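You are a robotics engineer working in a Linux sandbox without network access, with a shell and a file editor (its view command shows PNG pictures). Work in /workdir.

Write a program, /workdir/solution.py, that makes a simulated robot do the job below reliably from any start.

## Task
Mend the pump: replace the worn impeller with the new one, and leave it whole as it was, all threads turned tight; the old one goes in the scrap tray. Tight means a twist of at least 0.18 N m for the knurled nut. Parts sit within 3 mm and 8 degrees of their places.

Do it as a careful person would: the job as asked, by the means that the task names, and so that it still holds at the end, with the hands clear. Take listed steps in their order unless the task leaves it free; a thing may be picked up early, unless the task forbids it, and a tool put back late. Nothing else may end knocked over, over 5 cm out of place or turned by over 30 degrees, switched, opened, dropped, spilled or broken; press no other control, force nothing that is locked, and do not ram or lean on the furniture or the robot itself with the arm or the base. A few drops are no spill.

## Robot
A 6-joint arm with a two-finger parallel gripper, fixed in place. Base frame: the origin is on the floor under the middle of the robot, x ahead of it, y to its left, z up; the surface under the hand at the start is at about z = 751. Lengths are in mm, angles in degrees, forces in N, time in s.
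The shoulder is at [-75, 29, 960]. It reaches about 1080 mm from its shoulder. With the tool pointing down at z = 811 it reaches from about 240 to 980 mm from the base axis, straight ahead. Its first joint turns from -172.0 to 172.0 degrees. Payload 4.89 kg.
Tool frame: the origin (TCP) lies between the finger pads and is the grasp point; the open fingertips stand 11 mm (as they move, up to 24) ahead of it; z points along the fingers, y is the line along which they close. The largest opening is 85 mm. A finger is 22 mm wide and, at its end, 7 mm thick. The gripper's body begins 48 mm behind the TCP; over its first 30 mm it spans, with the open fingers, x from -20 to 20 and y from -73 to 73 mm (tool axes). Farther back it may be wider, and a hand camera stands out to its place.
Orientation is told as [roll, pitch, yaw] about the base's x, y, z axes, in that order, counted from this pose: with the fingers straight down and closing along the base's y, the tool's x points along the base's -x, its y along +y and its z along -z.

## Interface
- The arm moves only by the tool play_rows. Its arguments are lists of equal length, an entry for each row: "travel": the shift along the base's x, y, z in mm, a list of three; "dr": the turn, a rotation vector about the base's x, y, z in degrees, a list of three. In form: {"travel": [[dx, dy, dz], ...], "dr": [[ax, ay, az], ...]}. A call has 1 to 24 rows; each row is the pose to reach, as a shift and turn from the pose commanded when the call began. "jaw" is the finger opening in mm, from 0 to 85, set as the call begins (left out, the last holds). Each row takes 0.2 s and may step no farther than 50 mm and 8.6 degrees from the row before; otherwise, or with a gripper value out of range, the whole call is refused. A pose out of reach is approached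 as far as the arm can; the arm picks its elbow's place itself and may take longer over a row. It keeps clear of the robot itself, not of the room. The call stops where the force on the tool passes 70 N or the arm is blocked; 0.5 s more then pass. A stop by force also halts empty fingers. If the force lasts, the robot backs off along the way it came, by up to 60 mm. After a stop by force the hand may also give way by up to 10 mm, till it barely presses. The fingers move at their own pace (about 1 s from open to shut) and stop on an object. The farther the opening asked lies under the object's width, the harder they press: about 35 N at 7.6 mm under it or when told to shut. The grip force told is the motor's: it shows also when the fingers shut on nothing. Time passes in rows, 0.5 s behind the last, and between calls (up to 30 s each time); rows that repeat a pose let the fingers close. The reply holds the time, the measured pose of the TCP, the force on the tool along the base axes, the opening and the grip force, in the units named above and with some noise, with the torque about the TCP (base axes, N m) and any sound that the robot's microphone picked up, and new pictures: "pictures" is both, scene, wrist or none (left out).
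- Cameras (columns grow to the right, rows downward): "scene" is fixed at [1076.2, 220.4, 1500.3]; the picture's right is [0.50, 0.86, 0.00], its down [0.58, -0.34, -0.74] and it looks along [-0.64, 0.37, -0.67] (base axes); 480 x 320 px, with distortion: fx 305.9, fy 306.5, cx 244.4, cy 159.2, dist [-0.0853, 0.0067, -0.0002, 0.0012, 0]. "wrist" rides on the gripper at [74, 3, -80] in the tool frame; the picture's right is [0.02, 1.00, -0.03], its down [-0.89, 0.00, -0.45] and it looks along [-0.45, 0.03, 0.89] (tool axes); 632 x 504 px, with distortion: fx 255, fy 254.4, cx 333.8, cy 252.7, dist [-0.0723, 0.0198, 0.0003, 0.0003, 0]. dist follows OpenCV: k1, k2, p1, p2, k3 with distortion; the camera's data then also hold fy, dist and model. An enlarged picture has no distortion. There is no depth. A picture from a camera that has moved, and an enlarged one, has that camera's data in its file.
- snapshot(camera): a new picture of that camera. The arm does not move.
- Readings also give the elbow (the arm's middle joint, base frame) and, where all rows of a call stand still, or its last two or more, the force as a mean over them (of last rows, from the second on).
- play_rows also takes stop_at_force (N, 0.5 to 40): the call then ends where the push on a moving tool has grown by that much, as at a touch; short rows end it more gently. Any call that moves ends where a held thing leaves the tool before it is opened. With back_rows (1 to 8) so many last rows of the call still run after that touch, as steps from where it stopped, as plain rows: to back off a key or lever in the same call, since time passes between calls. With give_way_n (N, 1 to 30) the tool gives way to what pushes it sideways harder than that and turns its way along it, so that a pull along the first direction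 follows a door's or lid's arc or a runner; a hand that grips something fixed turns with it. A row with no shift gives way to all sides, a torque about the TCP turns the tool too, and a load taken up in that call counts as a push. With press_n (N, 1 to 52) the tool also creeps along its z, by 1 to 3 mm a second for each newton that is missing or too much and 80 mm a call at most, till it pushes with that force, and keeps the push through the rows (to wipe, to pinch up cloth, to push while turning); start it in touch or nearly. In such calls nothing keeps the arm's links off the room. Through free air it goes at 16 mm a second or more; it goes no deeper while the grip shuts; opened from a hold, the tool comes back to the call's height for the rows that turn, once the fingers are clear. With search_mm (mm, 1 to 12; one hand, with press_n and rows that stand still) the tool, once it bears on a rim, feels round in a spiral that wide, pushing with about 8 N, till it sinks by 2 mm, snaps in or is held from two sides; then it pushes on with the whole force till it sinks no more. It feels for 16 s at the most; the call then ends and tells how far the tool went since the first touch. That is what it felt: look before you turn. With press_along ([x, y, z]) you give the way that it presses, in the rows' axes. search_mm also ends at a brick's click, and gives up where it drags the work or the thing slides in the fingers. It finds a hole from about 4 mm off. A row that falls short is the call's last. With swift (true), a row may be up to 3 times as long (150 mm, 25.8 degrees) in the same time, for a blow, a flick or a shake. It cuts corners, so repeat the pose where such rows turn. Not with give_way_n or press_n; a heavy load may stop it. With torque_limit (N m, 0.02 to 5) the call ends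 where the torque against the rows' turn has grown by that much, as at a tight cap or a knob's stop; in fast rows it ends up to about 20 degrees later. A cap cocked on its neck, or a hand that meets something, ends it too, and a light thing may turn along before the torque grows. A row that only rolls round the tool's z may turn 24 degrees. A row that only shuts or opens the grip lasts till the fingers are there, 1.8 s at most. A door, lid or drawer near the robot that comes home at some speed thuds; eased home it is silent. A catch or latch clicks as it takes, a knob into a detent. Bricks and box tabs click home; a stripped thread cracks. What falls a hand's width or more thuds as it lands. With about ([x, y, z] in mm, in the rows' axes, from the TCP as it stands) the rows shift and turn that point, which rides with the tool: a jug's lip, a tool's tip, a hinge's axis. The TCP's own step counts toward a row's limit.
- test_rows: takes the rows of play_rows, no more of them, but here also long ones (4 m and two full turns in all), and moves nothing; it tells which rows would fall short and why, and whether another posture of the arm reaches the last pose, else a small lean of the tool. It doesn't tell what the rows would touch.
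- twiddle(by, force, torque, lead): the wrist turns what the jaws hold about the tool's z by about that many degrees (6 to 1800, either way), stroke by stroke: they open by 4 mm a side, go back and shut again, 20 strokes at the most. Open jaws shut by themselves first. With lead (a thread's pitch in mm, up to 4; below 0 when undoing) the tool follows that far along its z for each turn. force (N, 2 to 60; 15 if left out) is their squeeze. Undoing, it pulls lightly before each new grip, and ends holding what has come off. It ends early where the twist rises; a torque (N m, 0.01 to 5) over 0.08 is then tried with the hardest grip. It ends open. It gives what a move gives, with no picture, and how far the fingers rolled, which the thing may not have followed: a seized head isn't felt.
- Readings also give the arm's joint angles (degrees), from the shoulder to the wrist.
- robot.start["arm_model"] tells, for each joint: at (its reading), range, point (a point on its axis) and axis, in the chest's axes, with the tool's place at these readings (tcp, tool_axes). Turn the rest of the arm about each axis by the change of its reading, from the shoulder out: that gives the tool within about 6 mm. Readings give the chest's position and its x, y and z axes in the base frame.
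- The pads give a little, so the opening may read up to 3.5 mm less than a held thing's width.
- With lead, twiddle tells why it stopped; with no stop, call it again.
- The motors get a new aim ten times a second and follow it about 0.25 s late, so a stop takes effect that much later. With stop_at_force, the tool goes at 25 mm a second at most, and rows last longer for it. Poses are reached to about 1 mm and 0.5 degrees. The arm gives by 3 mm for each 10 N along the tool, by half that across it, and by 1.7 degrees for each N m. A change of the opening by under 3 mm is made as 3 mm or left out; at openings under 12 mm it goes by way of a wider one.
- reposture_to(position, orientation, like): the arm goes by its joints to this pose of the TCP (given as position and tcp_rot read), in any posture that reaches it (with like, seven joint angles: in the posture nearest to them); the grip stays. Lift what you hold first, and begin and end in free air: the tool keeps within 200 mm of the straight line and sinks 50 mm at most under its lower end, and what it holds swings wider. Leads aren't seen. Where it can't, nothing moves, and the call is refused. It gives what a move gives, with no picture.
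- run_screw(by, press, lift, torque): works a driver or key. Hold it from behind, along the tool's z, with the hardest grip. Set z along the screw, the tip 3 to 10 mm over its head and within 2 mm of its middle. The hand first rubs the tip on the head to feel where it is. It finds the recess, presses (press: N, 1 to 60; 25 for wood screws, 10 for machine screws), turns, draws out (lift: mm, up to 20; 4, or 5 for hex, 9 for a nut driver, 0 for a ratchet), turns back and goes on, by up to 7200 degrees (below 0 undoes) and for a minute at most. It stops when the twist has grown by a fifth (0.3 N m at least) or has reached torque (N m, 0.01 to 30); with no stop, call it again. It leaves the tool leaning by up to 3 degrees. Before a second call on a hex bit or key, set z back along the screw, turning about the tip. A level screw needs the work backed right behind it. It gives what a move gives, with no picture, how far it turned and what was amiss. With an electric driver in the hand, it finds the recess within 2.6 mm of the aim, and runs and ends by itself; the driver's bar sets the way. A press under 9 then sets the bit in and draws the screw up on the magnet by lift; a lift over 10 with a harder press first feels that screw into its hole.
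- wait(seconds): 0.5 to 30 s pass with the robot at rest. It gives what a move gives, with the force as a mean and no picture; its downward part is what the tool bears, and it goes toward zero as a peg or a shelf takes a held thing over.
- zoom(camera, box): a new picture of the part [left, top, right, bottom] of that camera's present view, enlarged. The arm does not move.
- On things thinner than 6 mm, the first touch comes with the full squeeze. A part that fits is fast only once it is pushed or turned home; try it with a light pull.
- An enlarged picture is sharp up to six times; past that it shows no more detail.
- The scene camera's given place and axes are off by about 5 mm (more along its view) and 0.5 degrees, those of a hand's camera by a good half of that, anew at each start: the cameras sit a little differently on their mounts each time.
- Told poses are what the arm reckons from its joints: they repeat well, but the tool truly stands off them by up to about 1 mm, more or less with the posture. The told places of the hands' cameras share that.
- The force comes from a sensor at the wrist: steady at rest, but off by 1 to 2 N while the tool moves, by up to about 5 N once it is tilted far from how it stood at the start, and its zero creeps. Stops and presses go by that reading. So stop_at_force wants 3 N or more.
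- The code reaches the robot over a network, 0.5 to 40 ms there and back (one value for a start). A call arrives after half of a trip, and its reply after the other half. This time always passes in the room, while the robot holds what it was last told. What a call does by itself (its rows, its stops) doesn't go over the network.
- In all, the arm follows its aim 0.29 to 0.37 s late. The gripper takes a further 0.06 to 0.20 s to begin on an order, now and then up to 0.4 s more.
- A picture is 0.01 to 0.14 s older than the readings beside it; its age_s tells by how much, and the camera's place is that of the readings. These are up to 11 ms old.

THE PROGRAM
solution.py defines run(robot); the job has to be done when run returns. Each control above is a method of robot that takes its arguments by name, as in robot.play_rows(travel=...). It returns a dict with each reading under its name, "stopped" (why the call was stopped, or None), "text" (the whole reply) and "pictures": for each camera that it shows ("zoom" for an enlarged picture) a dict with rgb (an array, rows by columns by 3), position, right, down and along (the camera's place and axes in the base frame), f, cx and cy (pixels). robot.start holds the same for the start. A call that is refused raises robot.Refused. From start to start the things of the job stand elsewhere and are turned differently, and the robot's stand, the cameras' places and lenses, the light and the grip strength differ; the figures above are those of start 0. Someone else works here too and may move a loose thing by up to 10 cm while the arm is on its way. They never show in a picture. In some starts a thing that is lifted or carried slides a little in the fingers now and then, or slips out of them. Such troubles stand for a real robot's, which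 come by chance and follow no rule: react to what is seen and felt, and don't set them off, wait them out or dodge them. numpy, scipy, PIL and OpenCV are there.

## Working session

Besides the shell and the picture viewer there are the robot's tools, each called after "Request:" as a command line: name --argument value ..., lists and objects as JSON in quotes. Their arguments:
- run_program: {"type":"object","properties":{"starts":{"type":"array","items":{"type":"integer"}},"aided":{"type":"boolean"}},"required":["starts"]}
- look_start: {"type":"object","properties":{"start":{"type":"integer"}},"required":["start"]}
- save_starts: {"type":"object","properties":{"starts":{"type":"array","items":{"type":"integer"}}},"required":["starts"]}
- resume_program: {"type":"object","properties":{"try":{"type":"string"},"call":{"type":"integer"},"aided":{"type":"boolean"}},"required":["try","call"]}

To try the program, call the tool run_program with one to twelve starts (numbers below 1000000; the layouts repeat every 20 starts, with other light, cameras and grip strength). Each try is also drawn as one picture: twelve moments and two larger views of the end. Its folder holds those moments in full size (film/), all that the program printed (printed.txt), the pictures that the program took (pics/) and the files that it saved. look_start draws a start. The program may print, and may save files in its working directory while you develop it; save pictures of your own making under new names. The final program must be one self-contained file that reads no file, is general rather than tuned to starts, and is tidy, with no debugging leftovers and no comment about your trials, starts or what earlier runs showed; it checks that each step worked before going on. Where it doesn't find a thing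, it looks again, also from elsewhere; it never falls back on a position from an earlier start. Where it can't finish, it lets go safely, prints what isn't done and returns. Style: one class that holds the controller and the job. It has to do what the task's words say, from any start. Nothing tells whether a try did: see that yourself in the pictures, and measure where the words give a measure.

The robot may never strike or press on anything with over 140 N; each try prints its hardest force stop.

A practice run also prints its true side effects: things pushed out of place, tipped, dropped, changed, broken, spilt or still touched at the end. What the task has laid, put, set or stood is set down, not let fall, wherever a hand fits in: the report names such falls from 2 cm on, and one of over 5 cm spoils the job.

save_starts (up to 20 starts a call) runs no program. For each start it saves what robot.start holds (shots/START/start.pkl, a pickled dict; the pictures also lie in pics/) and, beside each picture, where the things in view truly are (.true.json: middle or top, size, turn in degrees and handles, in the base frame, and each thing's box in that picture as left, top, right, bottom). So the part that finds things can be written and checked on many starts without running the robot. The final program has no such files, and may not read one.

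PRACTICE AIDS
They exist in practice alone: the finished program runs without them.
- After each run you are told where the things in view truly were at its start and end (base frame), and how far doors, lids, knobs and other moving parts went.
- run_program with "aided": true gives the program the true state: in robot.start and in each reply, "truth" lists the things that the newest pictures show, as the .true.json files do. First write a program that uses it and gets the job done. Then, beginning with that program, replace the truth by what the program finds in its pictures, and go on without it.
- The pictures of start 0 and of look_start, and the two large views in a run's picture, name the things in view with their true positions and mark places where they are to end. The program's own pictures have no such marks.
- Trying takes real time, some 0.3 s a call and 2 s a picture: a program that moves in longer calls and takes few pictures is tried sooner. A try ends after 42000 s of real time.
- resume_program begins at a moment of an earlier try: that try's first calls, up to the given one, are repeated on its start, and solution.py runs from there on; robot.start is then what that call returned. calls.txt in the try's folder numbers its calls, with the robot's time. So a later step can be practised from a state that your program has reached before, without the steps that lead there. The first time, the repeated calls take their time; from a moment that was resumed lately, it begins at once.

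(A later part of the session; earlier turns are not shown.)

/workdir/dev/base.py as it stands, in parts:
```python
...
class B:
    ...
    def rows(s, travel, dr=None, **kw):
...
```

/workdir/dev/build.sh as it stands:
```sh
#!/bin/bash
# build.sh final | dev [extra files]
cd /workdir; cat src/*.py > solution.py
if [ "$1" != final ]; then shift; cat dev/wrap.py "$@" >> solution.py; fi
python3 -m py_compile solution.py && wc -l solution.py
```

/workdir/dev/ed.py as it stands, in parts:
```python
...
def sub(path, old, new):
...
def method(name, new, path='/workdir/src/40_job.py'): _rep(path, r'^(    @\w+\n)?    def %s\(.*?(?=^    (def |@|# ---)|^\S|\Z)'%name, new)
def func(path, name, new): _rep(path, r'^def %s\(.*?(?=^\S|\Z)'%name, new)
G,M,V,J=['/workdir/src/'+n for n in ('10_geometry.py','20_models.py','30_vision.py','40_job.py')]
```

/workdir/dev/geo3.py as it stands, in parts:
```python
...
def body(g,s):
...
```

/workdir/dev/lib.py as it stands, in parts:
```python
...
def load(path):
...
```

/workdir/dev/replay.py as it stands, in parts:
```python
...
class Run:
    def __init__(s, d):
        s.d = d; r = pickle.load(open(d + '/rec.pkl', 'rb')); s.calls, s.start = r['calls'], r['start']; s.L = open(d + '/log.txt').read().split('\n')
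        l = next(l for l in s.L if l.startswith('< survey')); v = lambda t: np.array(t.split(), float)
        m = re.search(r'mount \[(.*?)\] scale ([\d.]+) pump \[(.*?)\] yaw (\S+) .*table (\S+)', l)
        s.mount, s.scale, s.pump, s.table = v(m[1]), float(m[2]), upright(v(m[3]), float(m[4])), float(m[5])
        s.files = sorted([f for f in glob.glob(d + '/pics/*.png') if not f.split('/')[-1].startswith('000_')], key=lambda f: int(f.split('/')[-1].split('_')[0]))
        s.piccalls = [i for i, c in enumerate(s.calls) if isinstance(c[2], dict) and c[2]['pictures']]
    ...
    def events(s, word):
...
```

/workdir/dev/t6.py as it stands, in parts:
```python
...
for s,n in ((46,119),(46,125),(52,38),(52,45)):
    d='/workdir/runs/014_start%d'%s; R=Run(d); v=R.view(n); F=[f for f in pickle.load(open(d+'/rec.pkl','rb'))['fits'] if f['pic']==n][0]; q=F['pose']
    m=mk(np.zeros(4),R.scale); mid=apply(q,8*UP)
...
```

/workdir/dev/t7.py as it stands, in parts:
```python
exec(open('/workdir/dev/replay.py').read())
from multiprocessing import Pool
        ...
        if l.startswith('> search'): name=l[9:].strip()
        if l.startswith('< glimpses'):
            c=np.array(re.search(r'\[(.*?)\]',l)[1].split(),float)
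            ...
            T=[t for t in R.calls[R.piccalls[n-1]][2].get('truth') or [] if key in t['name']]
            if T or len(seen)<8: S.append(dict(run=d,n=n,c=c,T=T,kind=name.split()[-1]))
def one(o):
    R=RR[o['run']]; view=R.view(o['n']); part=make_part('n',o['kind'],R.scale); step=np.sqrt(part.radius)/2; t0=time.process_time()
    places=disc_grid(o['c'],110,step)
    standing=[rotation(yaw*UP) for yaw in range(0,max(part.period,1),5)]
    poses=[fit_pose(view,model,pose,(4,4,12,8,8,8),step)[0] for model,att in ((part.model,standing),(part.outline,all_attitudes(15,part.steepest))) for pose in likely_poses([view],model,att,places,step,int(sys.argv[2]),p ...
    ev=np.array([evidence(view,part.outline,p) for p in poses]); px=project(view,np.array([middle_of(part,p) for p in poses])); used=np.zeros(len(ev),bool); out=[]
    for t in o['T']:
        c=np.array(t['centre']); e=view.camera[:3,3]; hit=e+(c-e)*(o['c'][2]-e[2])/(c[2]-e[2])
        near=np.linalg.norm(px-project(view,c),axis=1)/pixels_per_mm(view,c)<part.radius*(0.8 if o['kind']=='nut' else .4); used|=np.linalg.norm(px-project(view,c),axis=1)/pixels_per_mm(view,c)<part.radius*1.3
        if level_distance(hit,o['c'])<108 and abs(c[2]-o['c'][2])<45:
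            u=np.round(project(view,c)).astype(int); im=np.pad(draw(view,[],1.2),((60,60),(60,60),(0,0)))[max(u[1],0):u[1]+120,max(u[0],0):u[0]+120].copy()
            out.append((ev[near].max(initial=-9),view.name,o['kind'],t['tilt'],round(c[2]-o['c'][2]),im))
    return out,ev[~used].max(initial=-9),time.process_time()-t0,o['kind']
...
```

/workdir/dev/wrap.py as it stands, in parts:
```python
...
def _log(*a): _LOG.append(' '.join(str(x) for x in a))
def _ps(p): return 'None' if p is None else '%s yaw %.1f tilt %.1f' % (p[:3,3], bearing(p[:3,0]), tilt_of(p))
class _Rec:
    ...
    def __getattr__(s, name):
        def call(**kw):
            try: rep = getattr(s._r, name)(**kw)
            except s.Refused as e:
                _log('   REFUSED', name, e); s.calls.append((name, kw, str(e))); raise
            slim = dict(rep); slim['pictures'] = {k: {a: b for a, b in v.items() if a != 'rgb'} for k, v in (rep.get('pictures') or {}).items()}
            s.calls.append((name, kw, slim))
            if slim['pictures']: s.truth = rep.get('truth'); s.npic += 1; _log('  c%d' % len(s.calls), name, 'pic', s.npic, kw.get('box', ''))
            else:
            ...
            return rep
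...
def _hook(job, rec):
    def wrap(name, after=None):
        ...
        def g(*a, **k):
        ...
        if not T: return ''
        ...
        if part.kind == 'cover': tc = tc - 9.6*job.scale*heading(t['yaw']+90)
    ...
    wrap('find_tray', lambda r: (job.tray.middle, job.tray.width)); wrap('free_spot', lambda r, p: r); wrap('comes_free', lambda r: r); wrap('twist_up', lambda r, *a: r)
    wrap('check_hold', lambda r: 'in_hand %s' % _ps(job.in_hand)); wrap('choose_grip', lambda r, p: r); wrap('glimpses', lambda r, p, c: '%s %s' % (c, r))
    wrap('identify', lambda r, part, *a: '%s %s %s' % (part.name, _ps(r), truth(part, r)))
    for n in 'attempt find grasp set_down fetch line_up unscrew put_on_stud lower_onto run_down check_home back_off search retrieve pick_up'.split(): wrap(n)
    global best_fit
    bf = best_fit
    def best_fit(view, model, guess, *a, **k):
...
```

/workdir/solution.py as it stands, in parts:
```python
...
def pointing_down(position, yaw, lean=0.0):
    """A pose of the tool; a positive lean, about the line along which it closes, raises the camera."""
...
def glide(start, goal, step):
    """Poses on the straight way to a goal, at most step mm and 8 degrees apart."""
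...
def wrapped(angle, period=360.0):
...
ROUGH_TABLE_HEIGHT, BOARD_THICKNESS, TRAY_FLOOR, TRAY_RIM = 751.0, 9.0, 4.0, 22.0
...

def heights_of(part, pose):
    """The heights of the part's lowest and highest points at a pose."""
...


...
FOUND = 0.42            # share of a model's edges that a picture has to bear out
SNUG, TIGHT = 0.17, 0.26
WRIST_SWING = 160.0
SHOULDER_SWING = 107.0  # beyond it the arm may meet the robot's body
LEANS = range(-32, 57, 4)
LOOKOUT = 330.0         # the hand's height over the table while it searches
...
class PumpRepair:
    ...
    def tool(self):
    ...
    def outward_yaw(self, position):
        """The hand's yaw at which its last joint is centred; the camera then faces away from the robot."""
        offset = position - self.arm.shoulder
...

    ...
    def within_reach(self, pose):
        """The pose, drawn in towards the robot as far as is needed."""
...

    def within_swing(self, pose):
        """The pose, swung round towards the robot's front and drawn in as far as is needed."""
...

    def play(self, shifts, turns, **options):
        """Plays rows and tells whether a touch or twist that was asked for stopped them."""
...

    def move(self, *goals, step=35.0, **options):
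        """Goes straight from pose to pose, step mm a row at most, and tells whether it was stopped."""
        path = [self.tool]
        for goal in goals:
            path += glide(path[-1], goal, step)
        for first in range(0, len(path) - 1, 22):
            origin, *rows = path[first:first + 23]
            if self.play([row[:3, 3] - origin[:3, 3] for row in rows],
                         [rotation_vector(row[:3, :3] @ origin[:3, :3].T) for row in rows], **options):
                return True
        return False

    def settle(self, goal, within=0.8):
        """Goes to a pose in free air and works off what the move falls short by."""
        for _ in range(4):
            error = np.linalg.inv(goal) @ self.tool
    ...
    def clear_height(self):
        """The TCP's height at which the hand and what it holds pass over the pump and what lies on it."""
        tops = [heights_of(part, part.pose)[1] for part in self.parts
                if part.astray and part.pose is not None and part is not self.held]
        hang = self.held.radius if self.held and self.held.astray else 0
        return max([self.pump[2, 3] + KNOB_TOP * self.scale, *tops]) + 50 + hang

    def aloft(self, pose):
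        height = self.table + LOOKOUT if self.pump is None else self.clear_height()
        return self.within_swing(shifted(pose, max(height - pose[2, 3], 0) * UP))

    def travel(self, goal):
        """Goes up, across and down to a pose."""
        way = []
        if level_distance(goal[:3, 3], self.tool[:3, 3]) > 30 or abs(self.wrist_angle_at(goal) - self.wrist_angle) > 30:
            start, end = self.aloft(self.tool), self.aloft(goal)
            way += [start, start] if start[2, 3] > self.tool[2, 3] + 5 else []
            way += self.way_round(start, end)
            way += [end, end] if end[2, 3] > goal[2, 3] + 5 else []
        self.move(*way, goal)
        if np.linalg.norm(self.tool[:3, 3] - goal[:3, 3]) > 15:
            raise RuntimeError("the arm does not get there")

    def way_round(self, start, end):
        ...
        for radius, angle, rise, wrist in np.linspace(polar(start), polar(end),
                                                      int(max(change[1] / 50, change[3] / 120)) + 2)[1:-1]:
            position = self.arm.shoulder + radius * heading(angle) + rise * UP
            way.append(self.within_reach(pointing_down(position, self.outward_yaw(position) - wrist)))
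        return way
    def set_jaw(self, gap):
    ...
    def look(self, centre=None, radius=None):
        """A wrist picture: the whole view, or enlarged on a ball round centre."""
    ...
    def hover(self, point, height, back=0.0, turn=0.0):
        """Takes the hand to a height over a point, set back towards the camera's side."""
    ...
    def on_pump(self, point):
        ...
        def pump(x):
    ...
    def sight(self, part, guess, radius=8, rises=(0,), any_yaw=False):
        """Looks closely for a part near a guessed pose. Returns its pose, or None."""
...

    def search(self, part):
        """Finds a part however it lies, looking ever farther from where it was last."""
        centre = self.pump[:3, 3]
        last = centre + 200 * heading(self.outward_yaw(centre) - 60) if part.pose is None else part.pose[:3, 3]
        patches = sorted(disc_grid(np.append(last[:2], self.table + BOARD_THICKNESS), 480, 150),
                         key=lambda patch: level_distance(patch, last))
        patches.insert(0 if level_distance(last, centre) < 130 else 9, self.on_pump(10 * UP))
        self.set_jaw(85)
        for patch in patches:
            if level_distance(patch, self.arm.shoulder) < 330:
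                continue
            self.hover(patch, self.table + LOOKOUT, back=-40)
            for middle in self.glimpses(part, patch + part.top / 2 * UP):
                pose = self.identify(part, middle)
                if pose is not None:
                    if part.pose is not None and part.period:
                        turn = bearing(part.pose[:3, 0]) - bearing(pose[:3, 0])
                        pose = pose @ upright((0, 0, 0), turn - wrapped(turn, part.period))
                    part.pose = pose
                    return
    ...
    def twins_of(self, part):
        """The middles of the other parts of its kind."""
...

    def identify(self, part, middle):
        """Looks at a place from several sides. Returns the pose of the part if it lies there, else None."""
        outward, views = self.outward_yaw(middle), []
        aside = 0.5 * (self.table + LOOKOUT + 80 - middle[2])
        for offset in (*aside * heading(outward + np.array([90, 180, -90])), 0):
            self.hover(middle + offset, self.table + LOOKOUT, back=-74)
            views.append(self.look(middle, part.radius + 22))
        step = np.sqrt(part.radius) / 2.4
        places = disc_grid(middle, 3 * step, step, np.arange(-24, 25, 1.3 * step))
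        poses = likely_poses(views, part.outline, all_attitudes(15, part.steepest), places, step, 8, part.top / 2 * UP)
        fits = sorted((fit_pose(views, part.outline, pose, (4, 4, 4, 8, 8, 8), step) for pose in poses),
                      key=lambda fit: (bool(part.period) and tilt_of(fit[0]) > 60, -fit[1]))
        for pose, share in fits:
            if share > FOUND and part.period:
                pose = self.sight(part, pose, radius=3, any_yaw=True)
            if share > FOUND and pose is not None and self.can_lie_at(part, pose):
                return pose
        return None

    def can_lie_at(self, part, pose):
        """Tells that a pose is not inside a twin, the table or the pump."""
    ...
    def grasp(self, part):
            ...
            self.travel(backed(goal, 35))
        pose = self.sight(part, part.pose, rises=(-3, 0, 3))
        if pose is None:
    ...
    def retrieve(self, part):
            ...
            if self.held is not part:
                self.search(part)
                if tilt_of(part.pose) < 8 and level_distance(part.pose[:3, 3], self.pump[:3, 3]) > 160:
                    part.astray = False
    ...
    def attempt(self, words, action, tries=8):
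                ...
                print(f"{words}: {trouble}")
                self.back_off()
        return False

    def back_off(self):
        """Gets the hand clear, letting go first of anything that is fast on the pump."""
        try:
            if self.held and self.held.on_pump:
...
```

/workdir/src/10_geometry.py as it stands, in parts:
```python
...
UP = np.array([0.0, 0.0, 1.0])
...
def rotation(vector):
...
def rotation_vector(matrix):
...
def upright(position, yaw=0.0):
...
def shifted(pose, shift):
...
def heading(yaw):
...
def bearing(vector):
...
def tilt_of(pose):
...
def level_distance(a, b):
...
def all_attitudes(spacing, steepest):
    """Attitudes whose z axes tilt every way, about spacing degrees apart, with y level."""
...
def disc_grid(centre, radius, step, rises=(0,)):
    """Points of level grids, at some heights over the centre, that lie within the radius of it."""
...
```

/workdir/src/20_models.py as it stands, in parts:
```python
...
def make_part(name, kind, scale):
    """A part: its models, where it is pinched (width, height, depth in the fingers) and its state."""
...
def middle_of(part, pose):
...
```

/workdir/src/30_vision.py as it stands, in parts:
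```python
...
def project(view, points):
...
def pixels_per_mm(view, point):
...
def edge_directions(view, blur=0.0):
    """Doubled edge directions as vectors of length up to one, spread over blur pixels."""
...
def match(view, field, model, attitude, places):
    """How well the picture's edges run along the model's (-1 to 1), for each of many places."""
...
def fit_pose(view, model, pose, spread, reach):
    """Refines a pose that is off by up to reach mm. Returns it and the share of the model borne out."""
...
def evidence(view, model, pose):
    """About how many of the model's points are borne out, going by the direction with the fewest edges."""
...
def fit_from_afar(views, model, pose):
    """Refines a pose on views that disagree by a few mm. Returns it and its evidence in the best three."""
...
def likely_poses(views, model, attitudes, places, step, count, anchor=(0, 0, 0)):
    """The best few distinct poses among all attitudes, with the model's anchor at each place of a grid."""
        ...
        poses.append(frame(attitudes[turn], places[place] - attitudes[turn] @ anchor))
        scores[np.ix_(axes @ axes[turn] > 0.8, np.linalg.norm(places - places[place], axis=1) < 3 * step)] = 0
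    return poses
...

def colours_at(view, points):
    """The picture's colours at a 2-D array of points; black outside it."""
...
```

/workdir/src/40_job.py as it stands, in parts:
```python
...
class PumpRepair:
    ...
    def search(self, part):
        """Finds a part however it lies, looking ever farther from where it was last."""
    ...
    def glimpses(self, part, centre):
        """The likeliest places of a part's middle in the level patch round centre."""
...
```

```bash
cd /workdir && python3 - <<'EOF'
exec(open('dev/ed.py').read())
sub(V,'''def colours_at(view, points):''','''def glimpses(view, part, places, step):
    """Where among the places a part's middle may be, however it lies: (evidence, place), the likeliest first."""
    def poses_near(model, attitudes, grid, spacing, count):
        return likely_poses([view], model, attitudes, grid, spacing, count, part.top / 2 * UP)

    standing = [rotation(yaw * UP) for yaw in range(0, max(part.period, 1), 5)]
    guesses, spots = [(part.model, pose) for pose in poses_near(part.model, standing, places, step, 8)], []
    for pose in poses_near(part.outline, all_attitudes(22, part.steepest), places, step, 30):
        spot = middle_of(part, pose)
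        if len(spots) < 7 and all(level_distance(spot, other) > 4 * step for other in spots):
            spots.append(spot)
            guesses += [(part.outline, near) for near in poses_near(part.outline, all_attitudes(15, part.steepest),
                                                                    disc_grid(spot, 4 * step, step / 2), step / 2, 4)]
    poses = [fit_pose(view, model, pose, (4, 4, 12, 8, 8, 8), step)[0] for model, pose in guesses]
    return sorted(((evidence(view, part.outline, pose), middle_of(part, pose)) for pose in poses),
                  key=lambda glimpse: -glimpse[0])


def colours_at(view, points):''')
sub(V,"axes @ axes[turn] > 0.8,","axes @ axes[turn] > 0.9,")
s=open('dev/t7.py').read()
a=s.index("    standing="); b=s.index("used=np.zeros")
s=s[:a]+"    G=glimpses(view,part,places,step); ev=np.array([g[0] for g in G]); px=project(view,np.array([g[1] for g in G])); "+s[b:]
s=s.replace("if T or len(seen)<8:","if any(level_distance(t['centre'],c)<125 and abs(t['centre'][2]-c[2])<45 for t in T) or len(seen)<3:")
open('dev/t7.py','w').write(s)
EOF
python3 dev/t7.py 014 8 | head -12; grep -n -E "^(> search|< glimpses|< identify|INJECT)" runs/014_start48/log.txt | sed -n '8,60p' | cut -c1-170
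```

```text
69 65 [ 7. 11. 17. 21. 23. 24. 29. 30. 30. 32. 33. 33. 34. 34. 35. 35. 35. 36. 36. 37. 38. 39. 39. 40. 41. 42. 42. 45. 45. 45. 45. 46. 46. 46. 47. 47. 48. 48. 48. 48. 49. 49. 49. 49. 49. 50. 50. 50. 51.
 51. 52. 52. 53. 53. 53. 54. 54. 55. 55. 55. 58. 60. 60. 66. 68.]
neg [41 34 30 29 25 23 22 21 21 20 18 17 16 15 15 15 15 14 14 14 14 14 13 12 12 12 11 11 11 10 10  9  9  8  8  7  7  7  7  7  5  5  5  5  4  3  3  2  2  1] 2.739213151623189
7 start41 #41 nut 90 -6
11 start43 #48 nut 90 -5
17 start43 #845 nut 0 -10
21 start55 #158 nut 0 -9
23 start55 #74 nut 0 -9
24 start52 #79 nut 0 -8
29 start43 #859 nut 0 -10
30 start43 #58 nut 0 -10
30 start41 #64 nut 0 -10
430:INJECT ('worn impeller', 'put') 13
435:> search worn impeller
441:< glimpses [582.86 577.83 906.68] [array([556.91, 660.99, 906.9 ]), array([576.  , 573.34, 898.67])]
455:< identify worn impeller None 
473:< identify worn impeller [583.55 576.93 875.45] yaw 170.9 tilt 8.1 ERR [-0.09 -0.6  -0.1 ] yaw -0.1 tilt 9
590:INJECT ('new impeller', 'fit') 48
594:> search new impeller
600:< glimpses [582.76 577.73 906.68] [array([557.55, 660.88, 906.16]), array([579.09, 569.79, 902.64])]
614:< identify new impeller None 
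628:< identify new impeller None 
633:< glimpses [582.92 577.16 776.38] [array([530.69, 663.4 , 777.54])]
647:< identify new impeller None 
652:< glimpses [582.92 427.16 776.38] [array([601.36, 533.54, 768.19])]
666:< identify new impeller None 
671:< glimpses [432.92 577.16 776.38] [array([444.4 , 666.16, 774.96]), array([466.16, 666.12, 774.53])]
685:< identify new impeller None 
699:< identify new impeller None 
704:< glimpses [732.92 577.16 776.38] [array([763.86, 505.47, 774.  ]), array([722.95, 507.12, 774.17])]
718:< identify new impeller None 
732:< identify new impeller None 
737:< glimpses [582.92 727.16 776.38] [array([583.01, 716.55, 775.64]), array([472.12, 723.58, 774.39])]
751:< identify new impeller None 
765:< identify new impeller None 
770:< glimpses [432.92 427.16 776.38] [array([431.25, 493.6 , 779.65]), array([451.31, 489.35, 778.02])]
784:< identify new impeller None 
798:< identify new impeller None 
803:< glimpses [732.92 427.16 776.38] [array([701.93, 474.74, 777.77]), array([643.97, 477.5 , 774.99])]
817:< identify new impeller None 
831:< identify new impeller None 
836:< glimpses [432.92 727.16 776.38] [array([415.96, 700.86, 780.46]), array([517.  , 696.69, 782.57])]
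850:< identify new impeller None 
864:< identify new impeller None 
869:< glimpses [732.92 727.16 776.38] [array([745.82, 654.6 , 777.51]), array([762.39, 786.05, 775.29])]
883:< identify new impeller None 
897:< identify new impeller None 
902:< glimpses [582.92 277.16 776.38] []
907:< glimpses [282.92 577.16 776.38] [array([350.18, 590.29, 778.9 ]), array([347.64, 566.01, 779.19])]
921:< identify new impeller None 
935:< identify new impeller None 
940:< glimpses [882.92 577.16 776.38] [array([847.08, 595.74, 776.02])]
954:< identify new impeller None 
959:< glimpses [582.92 877.16 776.38] [array([508.85, 897.3 , 769.67]), array([641.35, 795.05, 778.49])]
973:< identify new impeller None 
987:< identify new impeller None 
992:< glimpses [432.92 277.16 776.38] []
997:< glimpses [732.92 277.16 776.38] []
1002:< glimpses [282.92 427.16 776.38] [array([353.42, 486.81, 773.31]), array([376.66, 483.58, 783.31])]
1016:< identify new impeller None 
1030:< identify new impeller None 
1035:< glimpses [882.92 427.16 776.38] [array([875.54, 363.88, 767.76]), array([782.25, 468.3 , 774.27])]
1053:< identify new impeller [876.19 363.46 752.01] yaw 67.2 tilt 0.1 ERR [ 0.2  -0.53  1.62] yaw 0.2 tilt 0
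1213:INJECT ('first nut', 'screw') 1
1218:> search first nut
```

```bash
cd /workdir && cat > dev/t8.py <<'EOF'
exec(open('/workdir/dev/replay.py').read())
ims=[]
for s,n in ((41,41),(43,48),(41,64)):
    R=Run('/workdir/runs/014_start%d'%s); l=[l for k,l in R.events('glimpses') if k==n][0]; c0=np.array(re.search(r'\[(.*?)\]',l)[1].split(),float)
    view=R.view(n); t=[t for t in view.truth if 'nut' in t['name'] and t['tilt']==90][0]; c=np.array(t['centre']); part=make_part('n','nut',R.scale); step=np.sqrt(part.radius)/2
    d=lambda p: np.linalg.norm(project(view,middle_of(part,p))-project(view,c))/pixels_per_mm(view,c)
    P=likely_poses([view],part.outline,all_attitudes(22,180),disc_grid(c0,110,step),step,30,part.top/2*UP); print(level_distance(c,c0),np.round([d(p) for p in P]))
    e=view.camera[:3,3]; hit=e+(c-e)*(c0[2]-e[2])/(c[2]-e[2])
    for st in (step/2,):
        P=likely_poses([view],part.outline,all_attitudes(15,180),disc_grid(hit,8,st),st,10,part.top/2*UP); f=edge_directions(view,0.4*st*pixels_per_mm(view,c))
        for p in P:
            q=fit_pose(view,part.outline,p,(4,4,12,8,8,8),step)[0]; q2=fit_pose(view,part.outline,p,(4,4,12,8,8,8),st)[0]; print(n,round(tilt_of(p)),match(view,f,part.outline,p[:3,:3],p[None,:3,3]),round(tilt_of(q)),round(evidence(view,part.outline,q)),round(evidence(view,part.outline,q2)),round(d(q),1))
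EOF
python3 dev/t8.py
```

```text
84.87611796023658 [ 34.  36. 138.  32.  81.  95. 112. 105.  84. 118.  96.  90.  99.  90. 100.  27. 131.  92.  32. 124.  87.  34. 176.  32.   0. 124.  80.  30. 130. 176.]
41 60 [0.43] 67 16 13 0.8
41 75 [0.39] 75 12 11 6.5
41 90 [0.38] 91 46 47 0.9
41 75 [0.37] 72 17 13 4.6
41 60 [0.37] 64 10 15 2.5
41 120 [0.36] 115 23 22 3.3
41 30 [0.35] 29 10 9 1.7
41 45 [0.35] 42 17 17 1.6
41 75 [0.33] 78 39 34 5.9
41 90 [0.34] 83 20 19 4.1
38.5814527979443 [113.  67.  88. 103.  90.  73. 115. 106.  87.  79.  78. 115.   4.  88. 105.  87.  12.   5.  79. 104.  81.  55.  91.  77.   6.  89.  38.  93.  82.  78.]
48 90 [0.49] 84 51 41 1.2
48 60 [0.42] 60 16 18 2.1
48 135 [0.41] 140 9 10 3.0
48 105 [0.4] 102 24 24 1.9
48 30 [0.39] 31 7 5 2.4
48 90 [0.39] 86 36 40 2.9
48 45 [0.38] 43 8 4 1.1
48 75 [0.38] 80 39 39 5.8
48 75 [0.37] 80 40 34 3.1
48 60 [0.37] 61 13 12 2.7
80.05595168380677 [37. 24. 21. 13. 23. 24. 10. 20. 10. 30. 31. 21. 10. 24. 18.  9. 24. 12. 34. 15. 13.  2.  4.  4. 22. 17. 24.  6. 13. 25.]
64 60 [0.41] 65 13 14 0.7
64 90 [0.41] 89 47 42 4.9
64 105 [0.41] 106 16 16 8.3
64 60 [0.39] 59 7 7 6.0
64 15 [0.4] 18 6 6 5.2
64 90 [0.39] 89 50 47 0.3
64 120 [0.39] 118 15 15 7.7
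64 60 [0.39] 60 20 18 5.5
64 135 [0.39] 135 9 12 8.6
64 45 [0.39] 46 5 5 7.1
```

```bash
cd /workdir && python3 - <<'EOF'
exec(open('dev/ed.py').read())
sub(V,"places, step, 30):","places, step, 60):")
sub(V,"if len(spots) < 7 and all(level_distance(spot, other) > 4 * step for other in spots):","if len(spots) < 10 and all(level_distance(spot, other) > 6 * step for other in spots):")
sub(V,"disc_grid(spot, 4 * step, step / 2), step / 2, 4)]","disc_grid(spot, 6 * step, step / 2), step / 2, 4)]")
EOF
sed -i 's|step=np.sqrt(part.radius)/2;|step=np.sqrt(part.radius)/2.8;|' dev/t7.py; python3 dev/t7.py 014 8 | head -8
```

```text
69 65 [-9. 17. 22. 24. 25. 26. 31. 32. 32. 32. 33. 33. 34. 34. 36. 36. 36. 36. 37. 37. 38. 39. 39. 41. 42. 42. 45. 45. 45. 45. 46. 46. 47. 47. 47. 47. 48. 48. 48. 48. 48. 48. 49. 49. 49. 49. 50. 50. 50.
 51. 51. 52. 52. 52. 53. 53. 53. 54. 55. 55. 56. 58. 60. 61. 65.]
neg [37 30 29 23 22 20 20 19 18 17 17 17 16 16 16 14 14 13 13 12 12 12 11 11 11 11 11 11  9  9  9  9  9  9  8  7  7  7  6  6  6  5  5  5  4  4  3  3  2  2] 5.444858925086958
-9 start41 #41 nut 90 -6
17 start43 #845 nut 0 -10
22 start55 #158 nut 0 -9
24 start52 #79 nut 0 -8
25 start55 #74 nut 0 -9
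```

```bash
cd /workdir && head -c 2500 runs/014_start49/log.txt; echo; cat runs/014_start49/printed.txt | head -5; ls -d runs/*start9 runs/*start29; for d in $(ls -d runs/*start29 runs/*start9| tail -2); do head -8 $d/log.txt | cut -c1-330; done; python3 - <<'EOF'
import pickle,glob
for f in sorted(glob.glob('/workdir/shots/*/start.pkl'),key=lambda f:int(f.split('/')[-2])):
    s=pickle.load(open(f,'rb')); print(f.split('/')[-2],s['position'],s['joint angles'])
EOF
```

```text
> attempt find the pump 
> survey
  c1 snapshot pic 1 
  c2 t 1.2 22 [570.6 -58.4 -55.3] [  0.    0.  -89.5]  -> [-359.0, -684.0, 1136.2] [0.0, 0.0, -0.5] j -130.6 F [0.4, 0.7, 0.4] Tz -0.02 gap 85.2 0.1 out of reach, approached as far as the arm can: row 1 (row 1: the arm would meet the robot's body; short by 22.0 mm and 2.0 degrees)
! survey the arm does not get there
> back_off

find the pump: the arm does not get there
s and self.attempt(*steps[0]):
                    ~~~~~~~~~~~~^^^^^^^^^^^
  File "solution.py", line 1631, in attempt
    def attempt(words, *a): state.update(step=words, far=False); return att(words, *a)
runs/009_start9
runs/012_start29
runs/013_start29
> attempt find the pump 
> survey
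  c1 snapshot pic 1 
  c2 t 3.4 12 [-103.8 -360.6  -39.8] [  0.1  -0.1 -90.2]  -> [191.6, -748.4, 1080.7] [0.1, 0.4, -90.5] j 0.2 F [-0.1, 0.4, 0.1] Tz -0.01 gap 85.2 0.1 
  c3 t 4.2 1 [0. 0. 0.] [0. 0. 0.]  -> [191.7, -748.0, 1080.8] [0.1, 0.3, -90.3] j 0.1 F [-0.2, 0.6, 0.2] Tz -0.02 gap 85.2 0.0 
  c4 snapshot pic 2 
    fit pic 2 n 270 [ 200.45 -724.7   863.97] yaw -2.8 tilt 0.0 share 0.16 0.1s
    fit pic 2 n 270 [ 206.83 -711.44  875.72] yaw 107.1 tilt 0.0 share 0.21 0.1s
  c1 t 4.6 20 [414.4 387.5 -60.8] [  0.1  -0.  -11.9]  -> [710.0, -0.0, 1060.1] [0.0, -0.2, -11.8] j -0.1 F [0.0, 0.2, 0.5] Tz 0.01 gap 85.2 0.1 
0 [15.0, 433.1, 1125.5] [78.1, -10.4, 0.0, 101.9, 91.4, 90.0, 78.1]
1 [83.2, 554.2, 1133.0] [73.6, 6.2, 0.0, 84.9, 91.1, 90.0, 73.6]
2 [-55.0, 502.3, 1151.8] [87.8, 0.7, 0.0, 88.0, 88.7, 90.0, 87.8]
3 [58.5, 436.1, 1192.4] [72.3, -9.9, 0.0, 91.7, 81.8, 90.0, 72.3]
4 [584.9, -149.6, 1142.3] [-30.1, 5.0, 0.0, 84.9, 89.9, 90.0, -30.1]
5 [144.7, 451.8, 1179.7] [62.4, -6.8, 0.0, 91.0, 84.2, 90.0, 62.5]
6 [463.6, 363.2, 1142.6] [27.7, 4.6, 0.0, 85.2, 89.8, 90.0, 27.7]
7 [275.3, 449.2, 1150.1] [48.8, -1.7, 0.0, 90.6, 89.0, 89.9, 48.9]
8 [471.4, 302.6, 1193.7] [21.1, 0.5, 0.0, 82.0, 82.6, 90.0, 21.1]
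9 [311.9, -465.5, 1162.6] [-76.2, 2.8, 0.0, 84.3, 87.1, 90.0, -76.2]
10 [558.7, 145.4, 1100.6] [1.3, 1.6, 0.0, 94.5, 96.1, 90.0, 1.3]
11 [360.1, 459.2, 1044.9] [42.7, 7.0, 0.0, 97.0, 104.0, 90.0, 42.7]
12 [438.9, 181.8, 1167.9] [7.0, -12.6, 0.0, 97.5, 85.0, 89.9, 7.2]
13 [205.4, 538.9, 1093.3] [61.0, 7.1, 0.0, 89.7, 96.8, 90.0, 61.1]
14 [360.4, 364.8, 1079.0] [34.0, -4.5, 0.0, 103.7, 99.1, 90.0, 34.0]
15 [283.4, 352.5, 1144.9] [38.9, -13.1, 0.0, 101.2, 88.1, 90.0, 38.9]
16 [489.5, -403.7, 1133.1] [-56.4, 11.1, 0.0, 79.1, 90.2, 90.0, -56.4]
17 [95.9, 569.5, 1109.6] [72.8, 8.6, 0.0, 85.6, 94.2, 90.0, 72.8]
18 [312.8, 331.7, 1118.7] [34.0, -13.2, 0.0, 105.1, 91.9, 90.0, 34.0]
19 [559.5, 217.2, 1093.8] [9.3, 5.2, 0.0, 91.7, 97.0, 90.0, 9.2]
```

Request:
look_start --start 49

```text
t: 0.0
position: [-370.4, -681.6, 1136.3]
tcp_rot: [0.0, 0.0, 0.0]
contact_force: [-0.3, -0.2, 0.2]
ft_torque: [0.02, -0.04, 0.01]
finger_gap: 85.2
gripper_force: 0.1
joint angles: [-131.8, 52.4, 0.0, 13.6, 66.0, 90.0, -131.8]
elbow: [-159.1, -256.2, 1219.0]
chest position: [0.0, -0.2, 960.0]
chest axes: [[1.0, 0.0, 0.0], [0.0, 1.0, 0.0], [0.0, 0.0, 1.0]]
pictures: runs/015_start49/pics/000_scene.png, runs/015_start49/pics/000_wrist.png
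```

```bash
cd /workdir && cat > dev/probe.py <<'EOF'

def _main(job, rec):
    r = rec._r; t0 = job.tool; sh = job.arm.shoulder
    print(rec.start['position'], rec.start['joint angles'], rec.start['elbow'])
    def test(name, poses):
        rep = r.test_rows(travel=[(p[:3,3]-t0[:3,3]).tolist() for p in poses], dr=[rotation_vector(p[:3,:3]@t0[:3,:3].T).tolist() for p in poses])
        print(name, rep['text'][:260].replace('\n', ' | '))
    out = heading(bearing(t0[:3,3]-sh))
    sw = lambda p, a: upright(sh, a) @ shifted(p, -sh)
    test('arc+', [sw(t0, a) for a in range(2, 48, 2)])
    test('arc-', [sw(t0, -a) for a in range(2, 20, 2)])
    for n, d in (('in', -out), ('out', out), ('up', UP), ('down', -UP)):
        test(n, [shifted(t0, d*k) for k in (10, 20, 40, 60)] + [sw(shifted(t0, d*60), a) for a in range(3, 48, 3)])
    try:
        rep = r.reposture_to(position=[300, -550, 1136], orientation=[0, 0, -70]); print(rep['text'][:400])
    except r.Refused as e: print('refused', e)
EOF
dev/build.sh dev dev/probe.py
```

```text
1685 solution.py
```

Request:
run_program --starts '[49]' --aided true

```text
start 49: the program ran to its end; ended at 3 s after 7 calls; force stops 0; side effects: none; picture: runs/016_start49/film.png
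truly, at the start (base frame, mm): new impeller middle [52.0, -861.0, 771.0], turned -4.0 degrees; intake cover middle [217.0, -728.0, 889.0], turned -128.0 degrees; knurled nut middle [259.0, -761.0, 889.0], turned 170.0 degrees; knurled nut middle [217.0, -657.0, 887.0], turned -128.0 degrees; knurled nut middle [148.0, -746.0, 887.0], turned -128.0 degrees; scrap top [325.0, -567.0, 759.0], turned -33.0 degrees
truly, at the end (base frame, mm): new impeller middle [52.0, -861.0, 771.0], turned -4.0 degrees; intake cover middle [217.0, -728.0, 889.0], turned -128.0 degrees; knurled nut middle [259.0, -761.0, 889.0], turned 170.0 degrees; knurled nut middle [217.0, -657.0, 887.0], turned -128.0 degrees; knurled nut middle [148.0, -746.0, 887.0], turned -128.0 degrees; scrap top [325.0, -567.0, 759.0], turned -33.0 degrees; scrap tray middle [325.0, -567.0, 766.0], turned -33.0 degrees; spare sump pump middle [202.0, -743.0, 825.0], turned -128.0 degrees; pump work board middle [228.0, -720.0, 751.0], turned -129.0 degrees; sump pump leaflet middle [427.0, -851.0, 879.0], turned -120.0 degrees
[-370.4, -681.6, 1136.3] [-131.8, 52.4, 0.0, 13.6, 66.0, 90.0, -131.8] [-159.1, -256.2, 1219.0]
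arc+ every row is in reach
arc- every row is in reach
in would fall short: row 1, 2, 3, 4, 5, 6, 7, 8, 9, 10, 11, 12, 13, 14, 15, 16, 17, 18, 19 (row 1: the arm would meet the robot's body; short by 7.0 mm and 0.0 degrees; another posture of the arm reaches the last pose)
out would fall short: row 2, 3, 4, 5, 6, 7, 8, 9, 10, 11, 12, 13, 14, 15, 16, 17, 18, 19 (row 2: joint 3 at its end (1 is at the shoulder); short by 12.0 mm and 0.0 degrees; no clear posture reaches the last pose from here; it does with the tool turned by [-21.0, 
up would fall short: row 2, 3, 4, 5, 6, 7, 8, 9, 10, 11, 12, 13, 14, 15, 16, 17, 18, 19 (row 2: joint 3 at its end (1 is at the shoulder); short by 6.0 mm and 0.0 degrees; no clear posture reaches the last pose from here; it does with the tool turned by [-21.0, -
down would fall short: row 2, 3, 4, 5, 6, 7, 8, 9, 10, 11, 12, 13, 14, 15, 16, 17, 18, 19 (row 2: the arm would meet the robot's body; short by 10.0 mm and 0.0 degrees; another posture of the arm reaches the last pose)
t: 3.3
position: [300.3, -549.6, 1135.8]
tcp_rot: [-0.2, 0.0, -70.0]
contact_force: [0.4, 0.4, 1.6]
ft_torque: [-0.06, 0.04, -0.01]
finger_gap: 85.2
gripper_force: 0.1
joint angles: [-79.2, 12.6, 0.0, 77.0, 89.6, 90.2, -9.2]
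elbow: [83.9, -89.9, 1374.9]
chest position: [0.0, -0.2, 960.0]
chest axes: [[1.0, 0.0001, 0.0], [-0.0001, 1.0, 0.0], [0.0, 0.0, 1.0]]
```

```bash
cd /workdir && python3 - <<'EOF'
exec(open('dev/ed.py').read())
sub(J,"SNUG, TIGHT","GLIMPSED, KNOWN = 15, 24  # the evidence that makes a place worth a second look, and that settles it\nSNUG, TIGHT")
method('within_swing','''
    def swung(self, pose, share=1.0):
        """The pose, swung round towards the robot's front by a share of what is needed."""
        yaw = self.outward_yaw(pose[:3, 3])
        back = np.clip(yaw, -SHOULDER_SWING, SHOULDER_SWING) - yaw
        return upright(self.arm.shoulder, share * back) @ shifted(pose, -self.arm.shoulder)

    def within_range(self, pose):
        """The nearest pose that the arm reaches without meeting the robot's body."""
        offset = pose[:3, 3] - self.arm.shoulder
        least = np.interp(self.outward_yaw(pose[:3, 3]), (0, 40), (360, ELBOW_ROOM))
        pose = shifted(pose, max(least - np.hypot(*offset[:2]), 0) * heading(bearing(offset)))
        return self.within_reach(self.swung(pose))
''')
s=open(J).read().replace('self.within_swing(','self.within_range('); open(J,'w').write(s)
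sub(J,"SHOULDER_SWING = 107.0  # beyond it the arm may meet the robot's body\n","SHOULDER_SWING, ELBOW_ROOM = 105.0, 460.0  # farther round, or nearer in, the arm may meet the robot's body\n")
method('move','''
    def move(self, *goals, step=35.0, **options):
        """Goes straight from pose to pose, step mm a row at most, and tells whether it was stopped."""
        path = [self.tool]
        for goal in goals:
            path += glide(path[-1], goal, step)
        for first in range(0, len(path) - 1, 22):
            origin, *rows = path[first:first + 23]
            if self.play([row[:3, 3] - origin[:3, 3] for row in rows],
                         [rotation_vector(row[:3, :3] @ origin[:3, :3].T) for row in rows], **options):
                return True
            if np.linalg.norm(self.tool[:3, 3] - rows[-1][:3, 3]) > 15:
                raise RuntimeError("the arm does not get there")
        return False
''')
sub(J,'''        self.move(*way, goal)
        if np.linalg.norm(self.tool[:3, 3] - goal[:3, 3]) > 15:
            raise RuntimeError("the arm does not get there")
''','''        self.move(*way, goal)
''')
sub(J,'''        """Goes up, across and down to a pose."""
        way = []
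''','''        """Goes up, across and down to a pose."""
        if abs(self.outward_yaw(self.tool[:3, 3])) > SHOULDER_SWING + 1:
            self.move(*[self.swung(self.tool, share) for share in np.linspace(0.05, 1, 20)])
        way = []
''')
sub(J,"int(max(change[1] / 50, change[3] / 120))","int(max(change[1] / 25, change[3] / 120))")
sub(J,"way.append(self.within_reach(pointing_down(","way.append(self.within_range(pointing_down(")
sub(J,'''what lies on it."""
''','''what lies on it."""
        if self.pump is None:
            return self.table + LOOKOUT
''')
method('aloft','''
    def aloft(self, pose):
        return self.within_range(shifted(pose, max(self.clear_height() - pose[2, 3], 0) * UP))
''')
method('search','''
    def search(self, part):
        """Finds a part however it lies, looking ever farther from where it was last."""
        centre = self.pump[:3, 3]
        last = centre + 200 * heading(self.outward_yaw(centre) - 60) if part.pose is None else part.pose[:3, 3]
        self.set_jaw(85)
        for shift, back in ((0, -40), (75, 40)):
            patches = disc_grid(np.append(last[:2] + shift, self.table + BOARD_THICKNESS), 480, 150)
            patches = sorted(patches[np.abs(level_distance(patches, self.arm.shoulder) - 650) < 350],
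                             key=lambda patch: level_distance(patch, last))
            patches.insert(0 if level_distance(last, centre) < 130 else 9, self.on_pump(10 * UP))
            for patch in patches:
                self.hover(patch, self.table + LOOKOUT, back=back)
                for middle in self.likely_places(part, patch + part.top / 2 * UP):
                    pose = self.identify(part, middle)
                    if pose is not None:
                        return pose
        raise LookupError(f"the {part.name} is nowhere to be seen")
''')
method('glimpses','''
    def likely_places(self, part, centre):
        """The likeliest places of a part's middle in the level patch round centre."""
        view, step = self.look(centre, 110 + part.radius), np.sqrt(part.radius) / 2.8
        places, middles = disc_grid(centre, 110, step), []
        for twin in self.twins_of(part):
            apart = np.linalg.norm(project(view, places) - project(view, twin), axis=1)
            places = places[apart > 1.2 * part.radius * pixels_per_mm(view, twin)]
        for found, middle in glimpses(view, part, places, step):
            known = project(view, np.reshape(middles + self.twins_of(part), (-1, 3)))
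            apart = np.linalg.norm(known - project(view, middle), axis=1) / pixels_per_mm(view, middle)
            if found > GLIMPSED and np.all(apart > 12):
                middles.append(middle)
        return middles[:3]
''')
method('identify','''
    def identify(self, part, middle):
        """Looks at a place from several sides. Returns the pose of the part if it lies there, else None."""
        outward, views = self.outward_yaw(middle), []
        aside = 0.5 * (self.table + LOOKOUT + 80 - middle[2])
        for offset in (*aside * heading(outward + np.array([90, 180, -90])), 0):
            self.hover(middle + offset, self.table + LOOKOUT, back=-74)
            views.append(self.look(middle, part.radius + 22))
        step = np.sqrt(part.radius) / 1.8
        places = disc_grid(middle, 5 * step, step, np.arange(-24, 25, 1.5 * step))
        poses = likely_poses(views, part.outline, all_attitudes(15, part.steepest), places, step, 8, part.top / 2 * UP)
        for pose, found in sorted((fit_from_afar(views, part.outline, pose) for pose in poses), key=lambda fit: -fit[1]):
            if found < KNOWN or not self.can_lie_at(part, pose):
                break
            if part.period:
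                pose = self.sight(part, pose, radius=3, any_yaw=True)
            if pose is not None:
                return turned_like(part, pose)
        return None
''')
sub(J,"                self.search(part)\n","                part.pose = self.search(part)\n")
sub(M,'''def heights_of(part, pose):''','''def turned_like(part, pose):
    """Of the poses in which a part looks the same, the one that is turned most as the part last was."""
    if part.pose is None or not part.period:
        return pose
    turn = bearing(part.pose[:3, 0]) - bearing(pose[:3, 0])
    return pose @ upright((0, 0, 0), turn - wrapped(turn, part.period))


def heights_of(part, pose):''')
sub(J,'''                self.back_off()
        return False
''','''                self.back_off()
            except LookupError as trouble:
                print(f"{words}: {trouble}")
                break
        return False
''')
sub(J,"pose = self.sight(part, part.pose, rises=(-3, 0, 3))","pose = self.sight(part, part.pose, rises=range(-6, 7, 3))")
sub(J,"the camera then faces away from the robot.","the camera is then on the robot's side.")
s=open('dev/wrap.py').read()
s=s.replace("wrap('glimpses', lambda r, p, c: '%s %s' % (c, r))","wrap('likely_places', lambda r, p, c: '%s %s' % (c, r))")
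s=s.replace("            slim = dict(rep);","            if rep.get('t', 0) > 3200: raise TimeoutError('dev cap')\n            slim = dict(rep);")
s=s.replace("    global best_fit\n","    global best_fit, fit_from_afar\n    fa = fit_from_afar\n    def fit_from_afar(*a):\n        r = fa(*a); _log('    afar', _ps(r[0]), round(r[1])); return r\n")
open('dev/wrap.py','w').write(s)
for f in ('dev/mkset.py','dev/t7.py'):
    s=open(f).read().replace("l.startswith('< glimpses')","l.startswith(('< glimpses','< likely_places'))"); open(f,'w').write(s)
EOF
dev/build.sh dev dev/inject.py; python3 -m pyflakes solution.py 2>/dev/null | head; df -h /workdir | tail -1
```

```text
1717 solution.py
/dev/vda        252G  5.6G   76G   7% /
```

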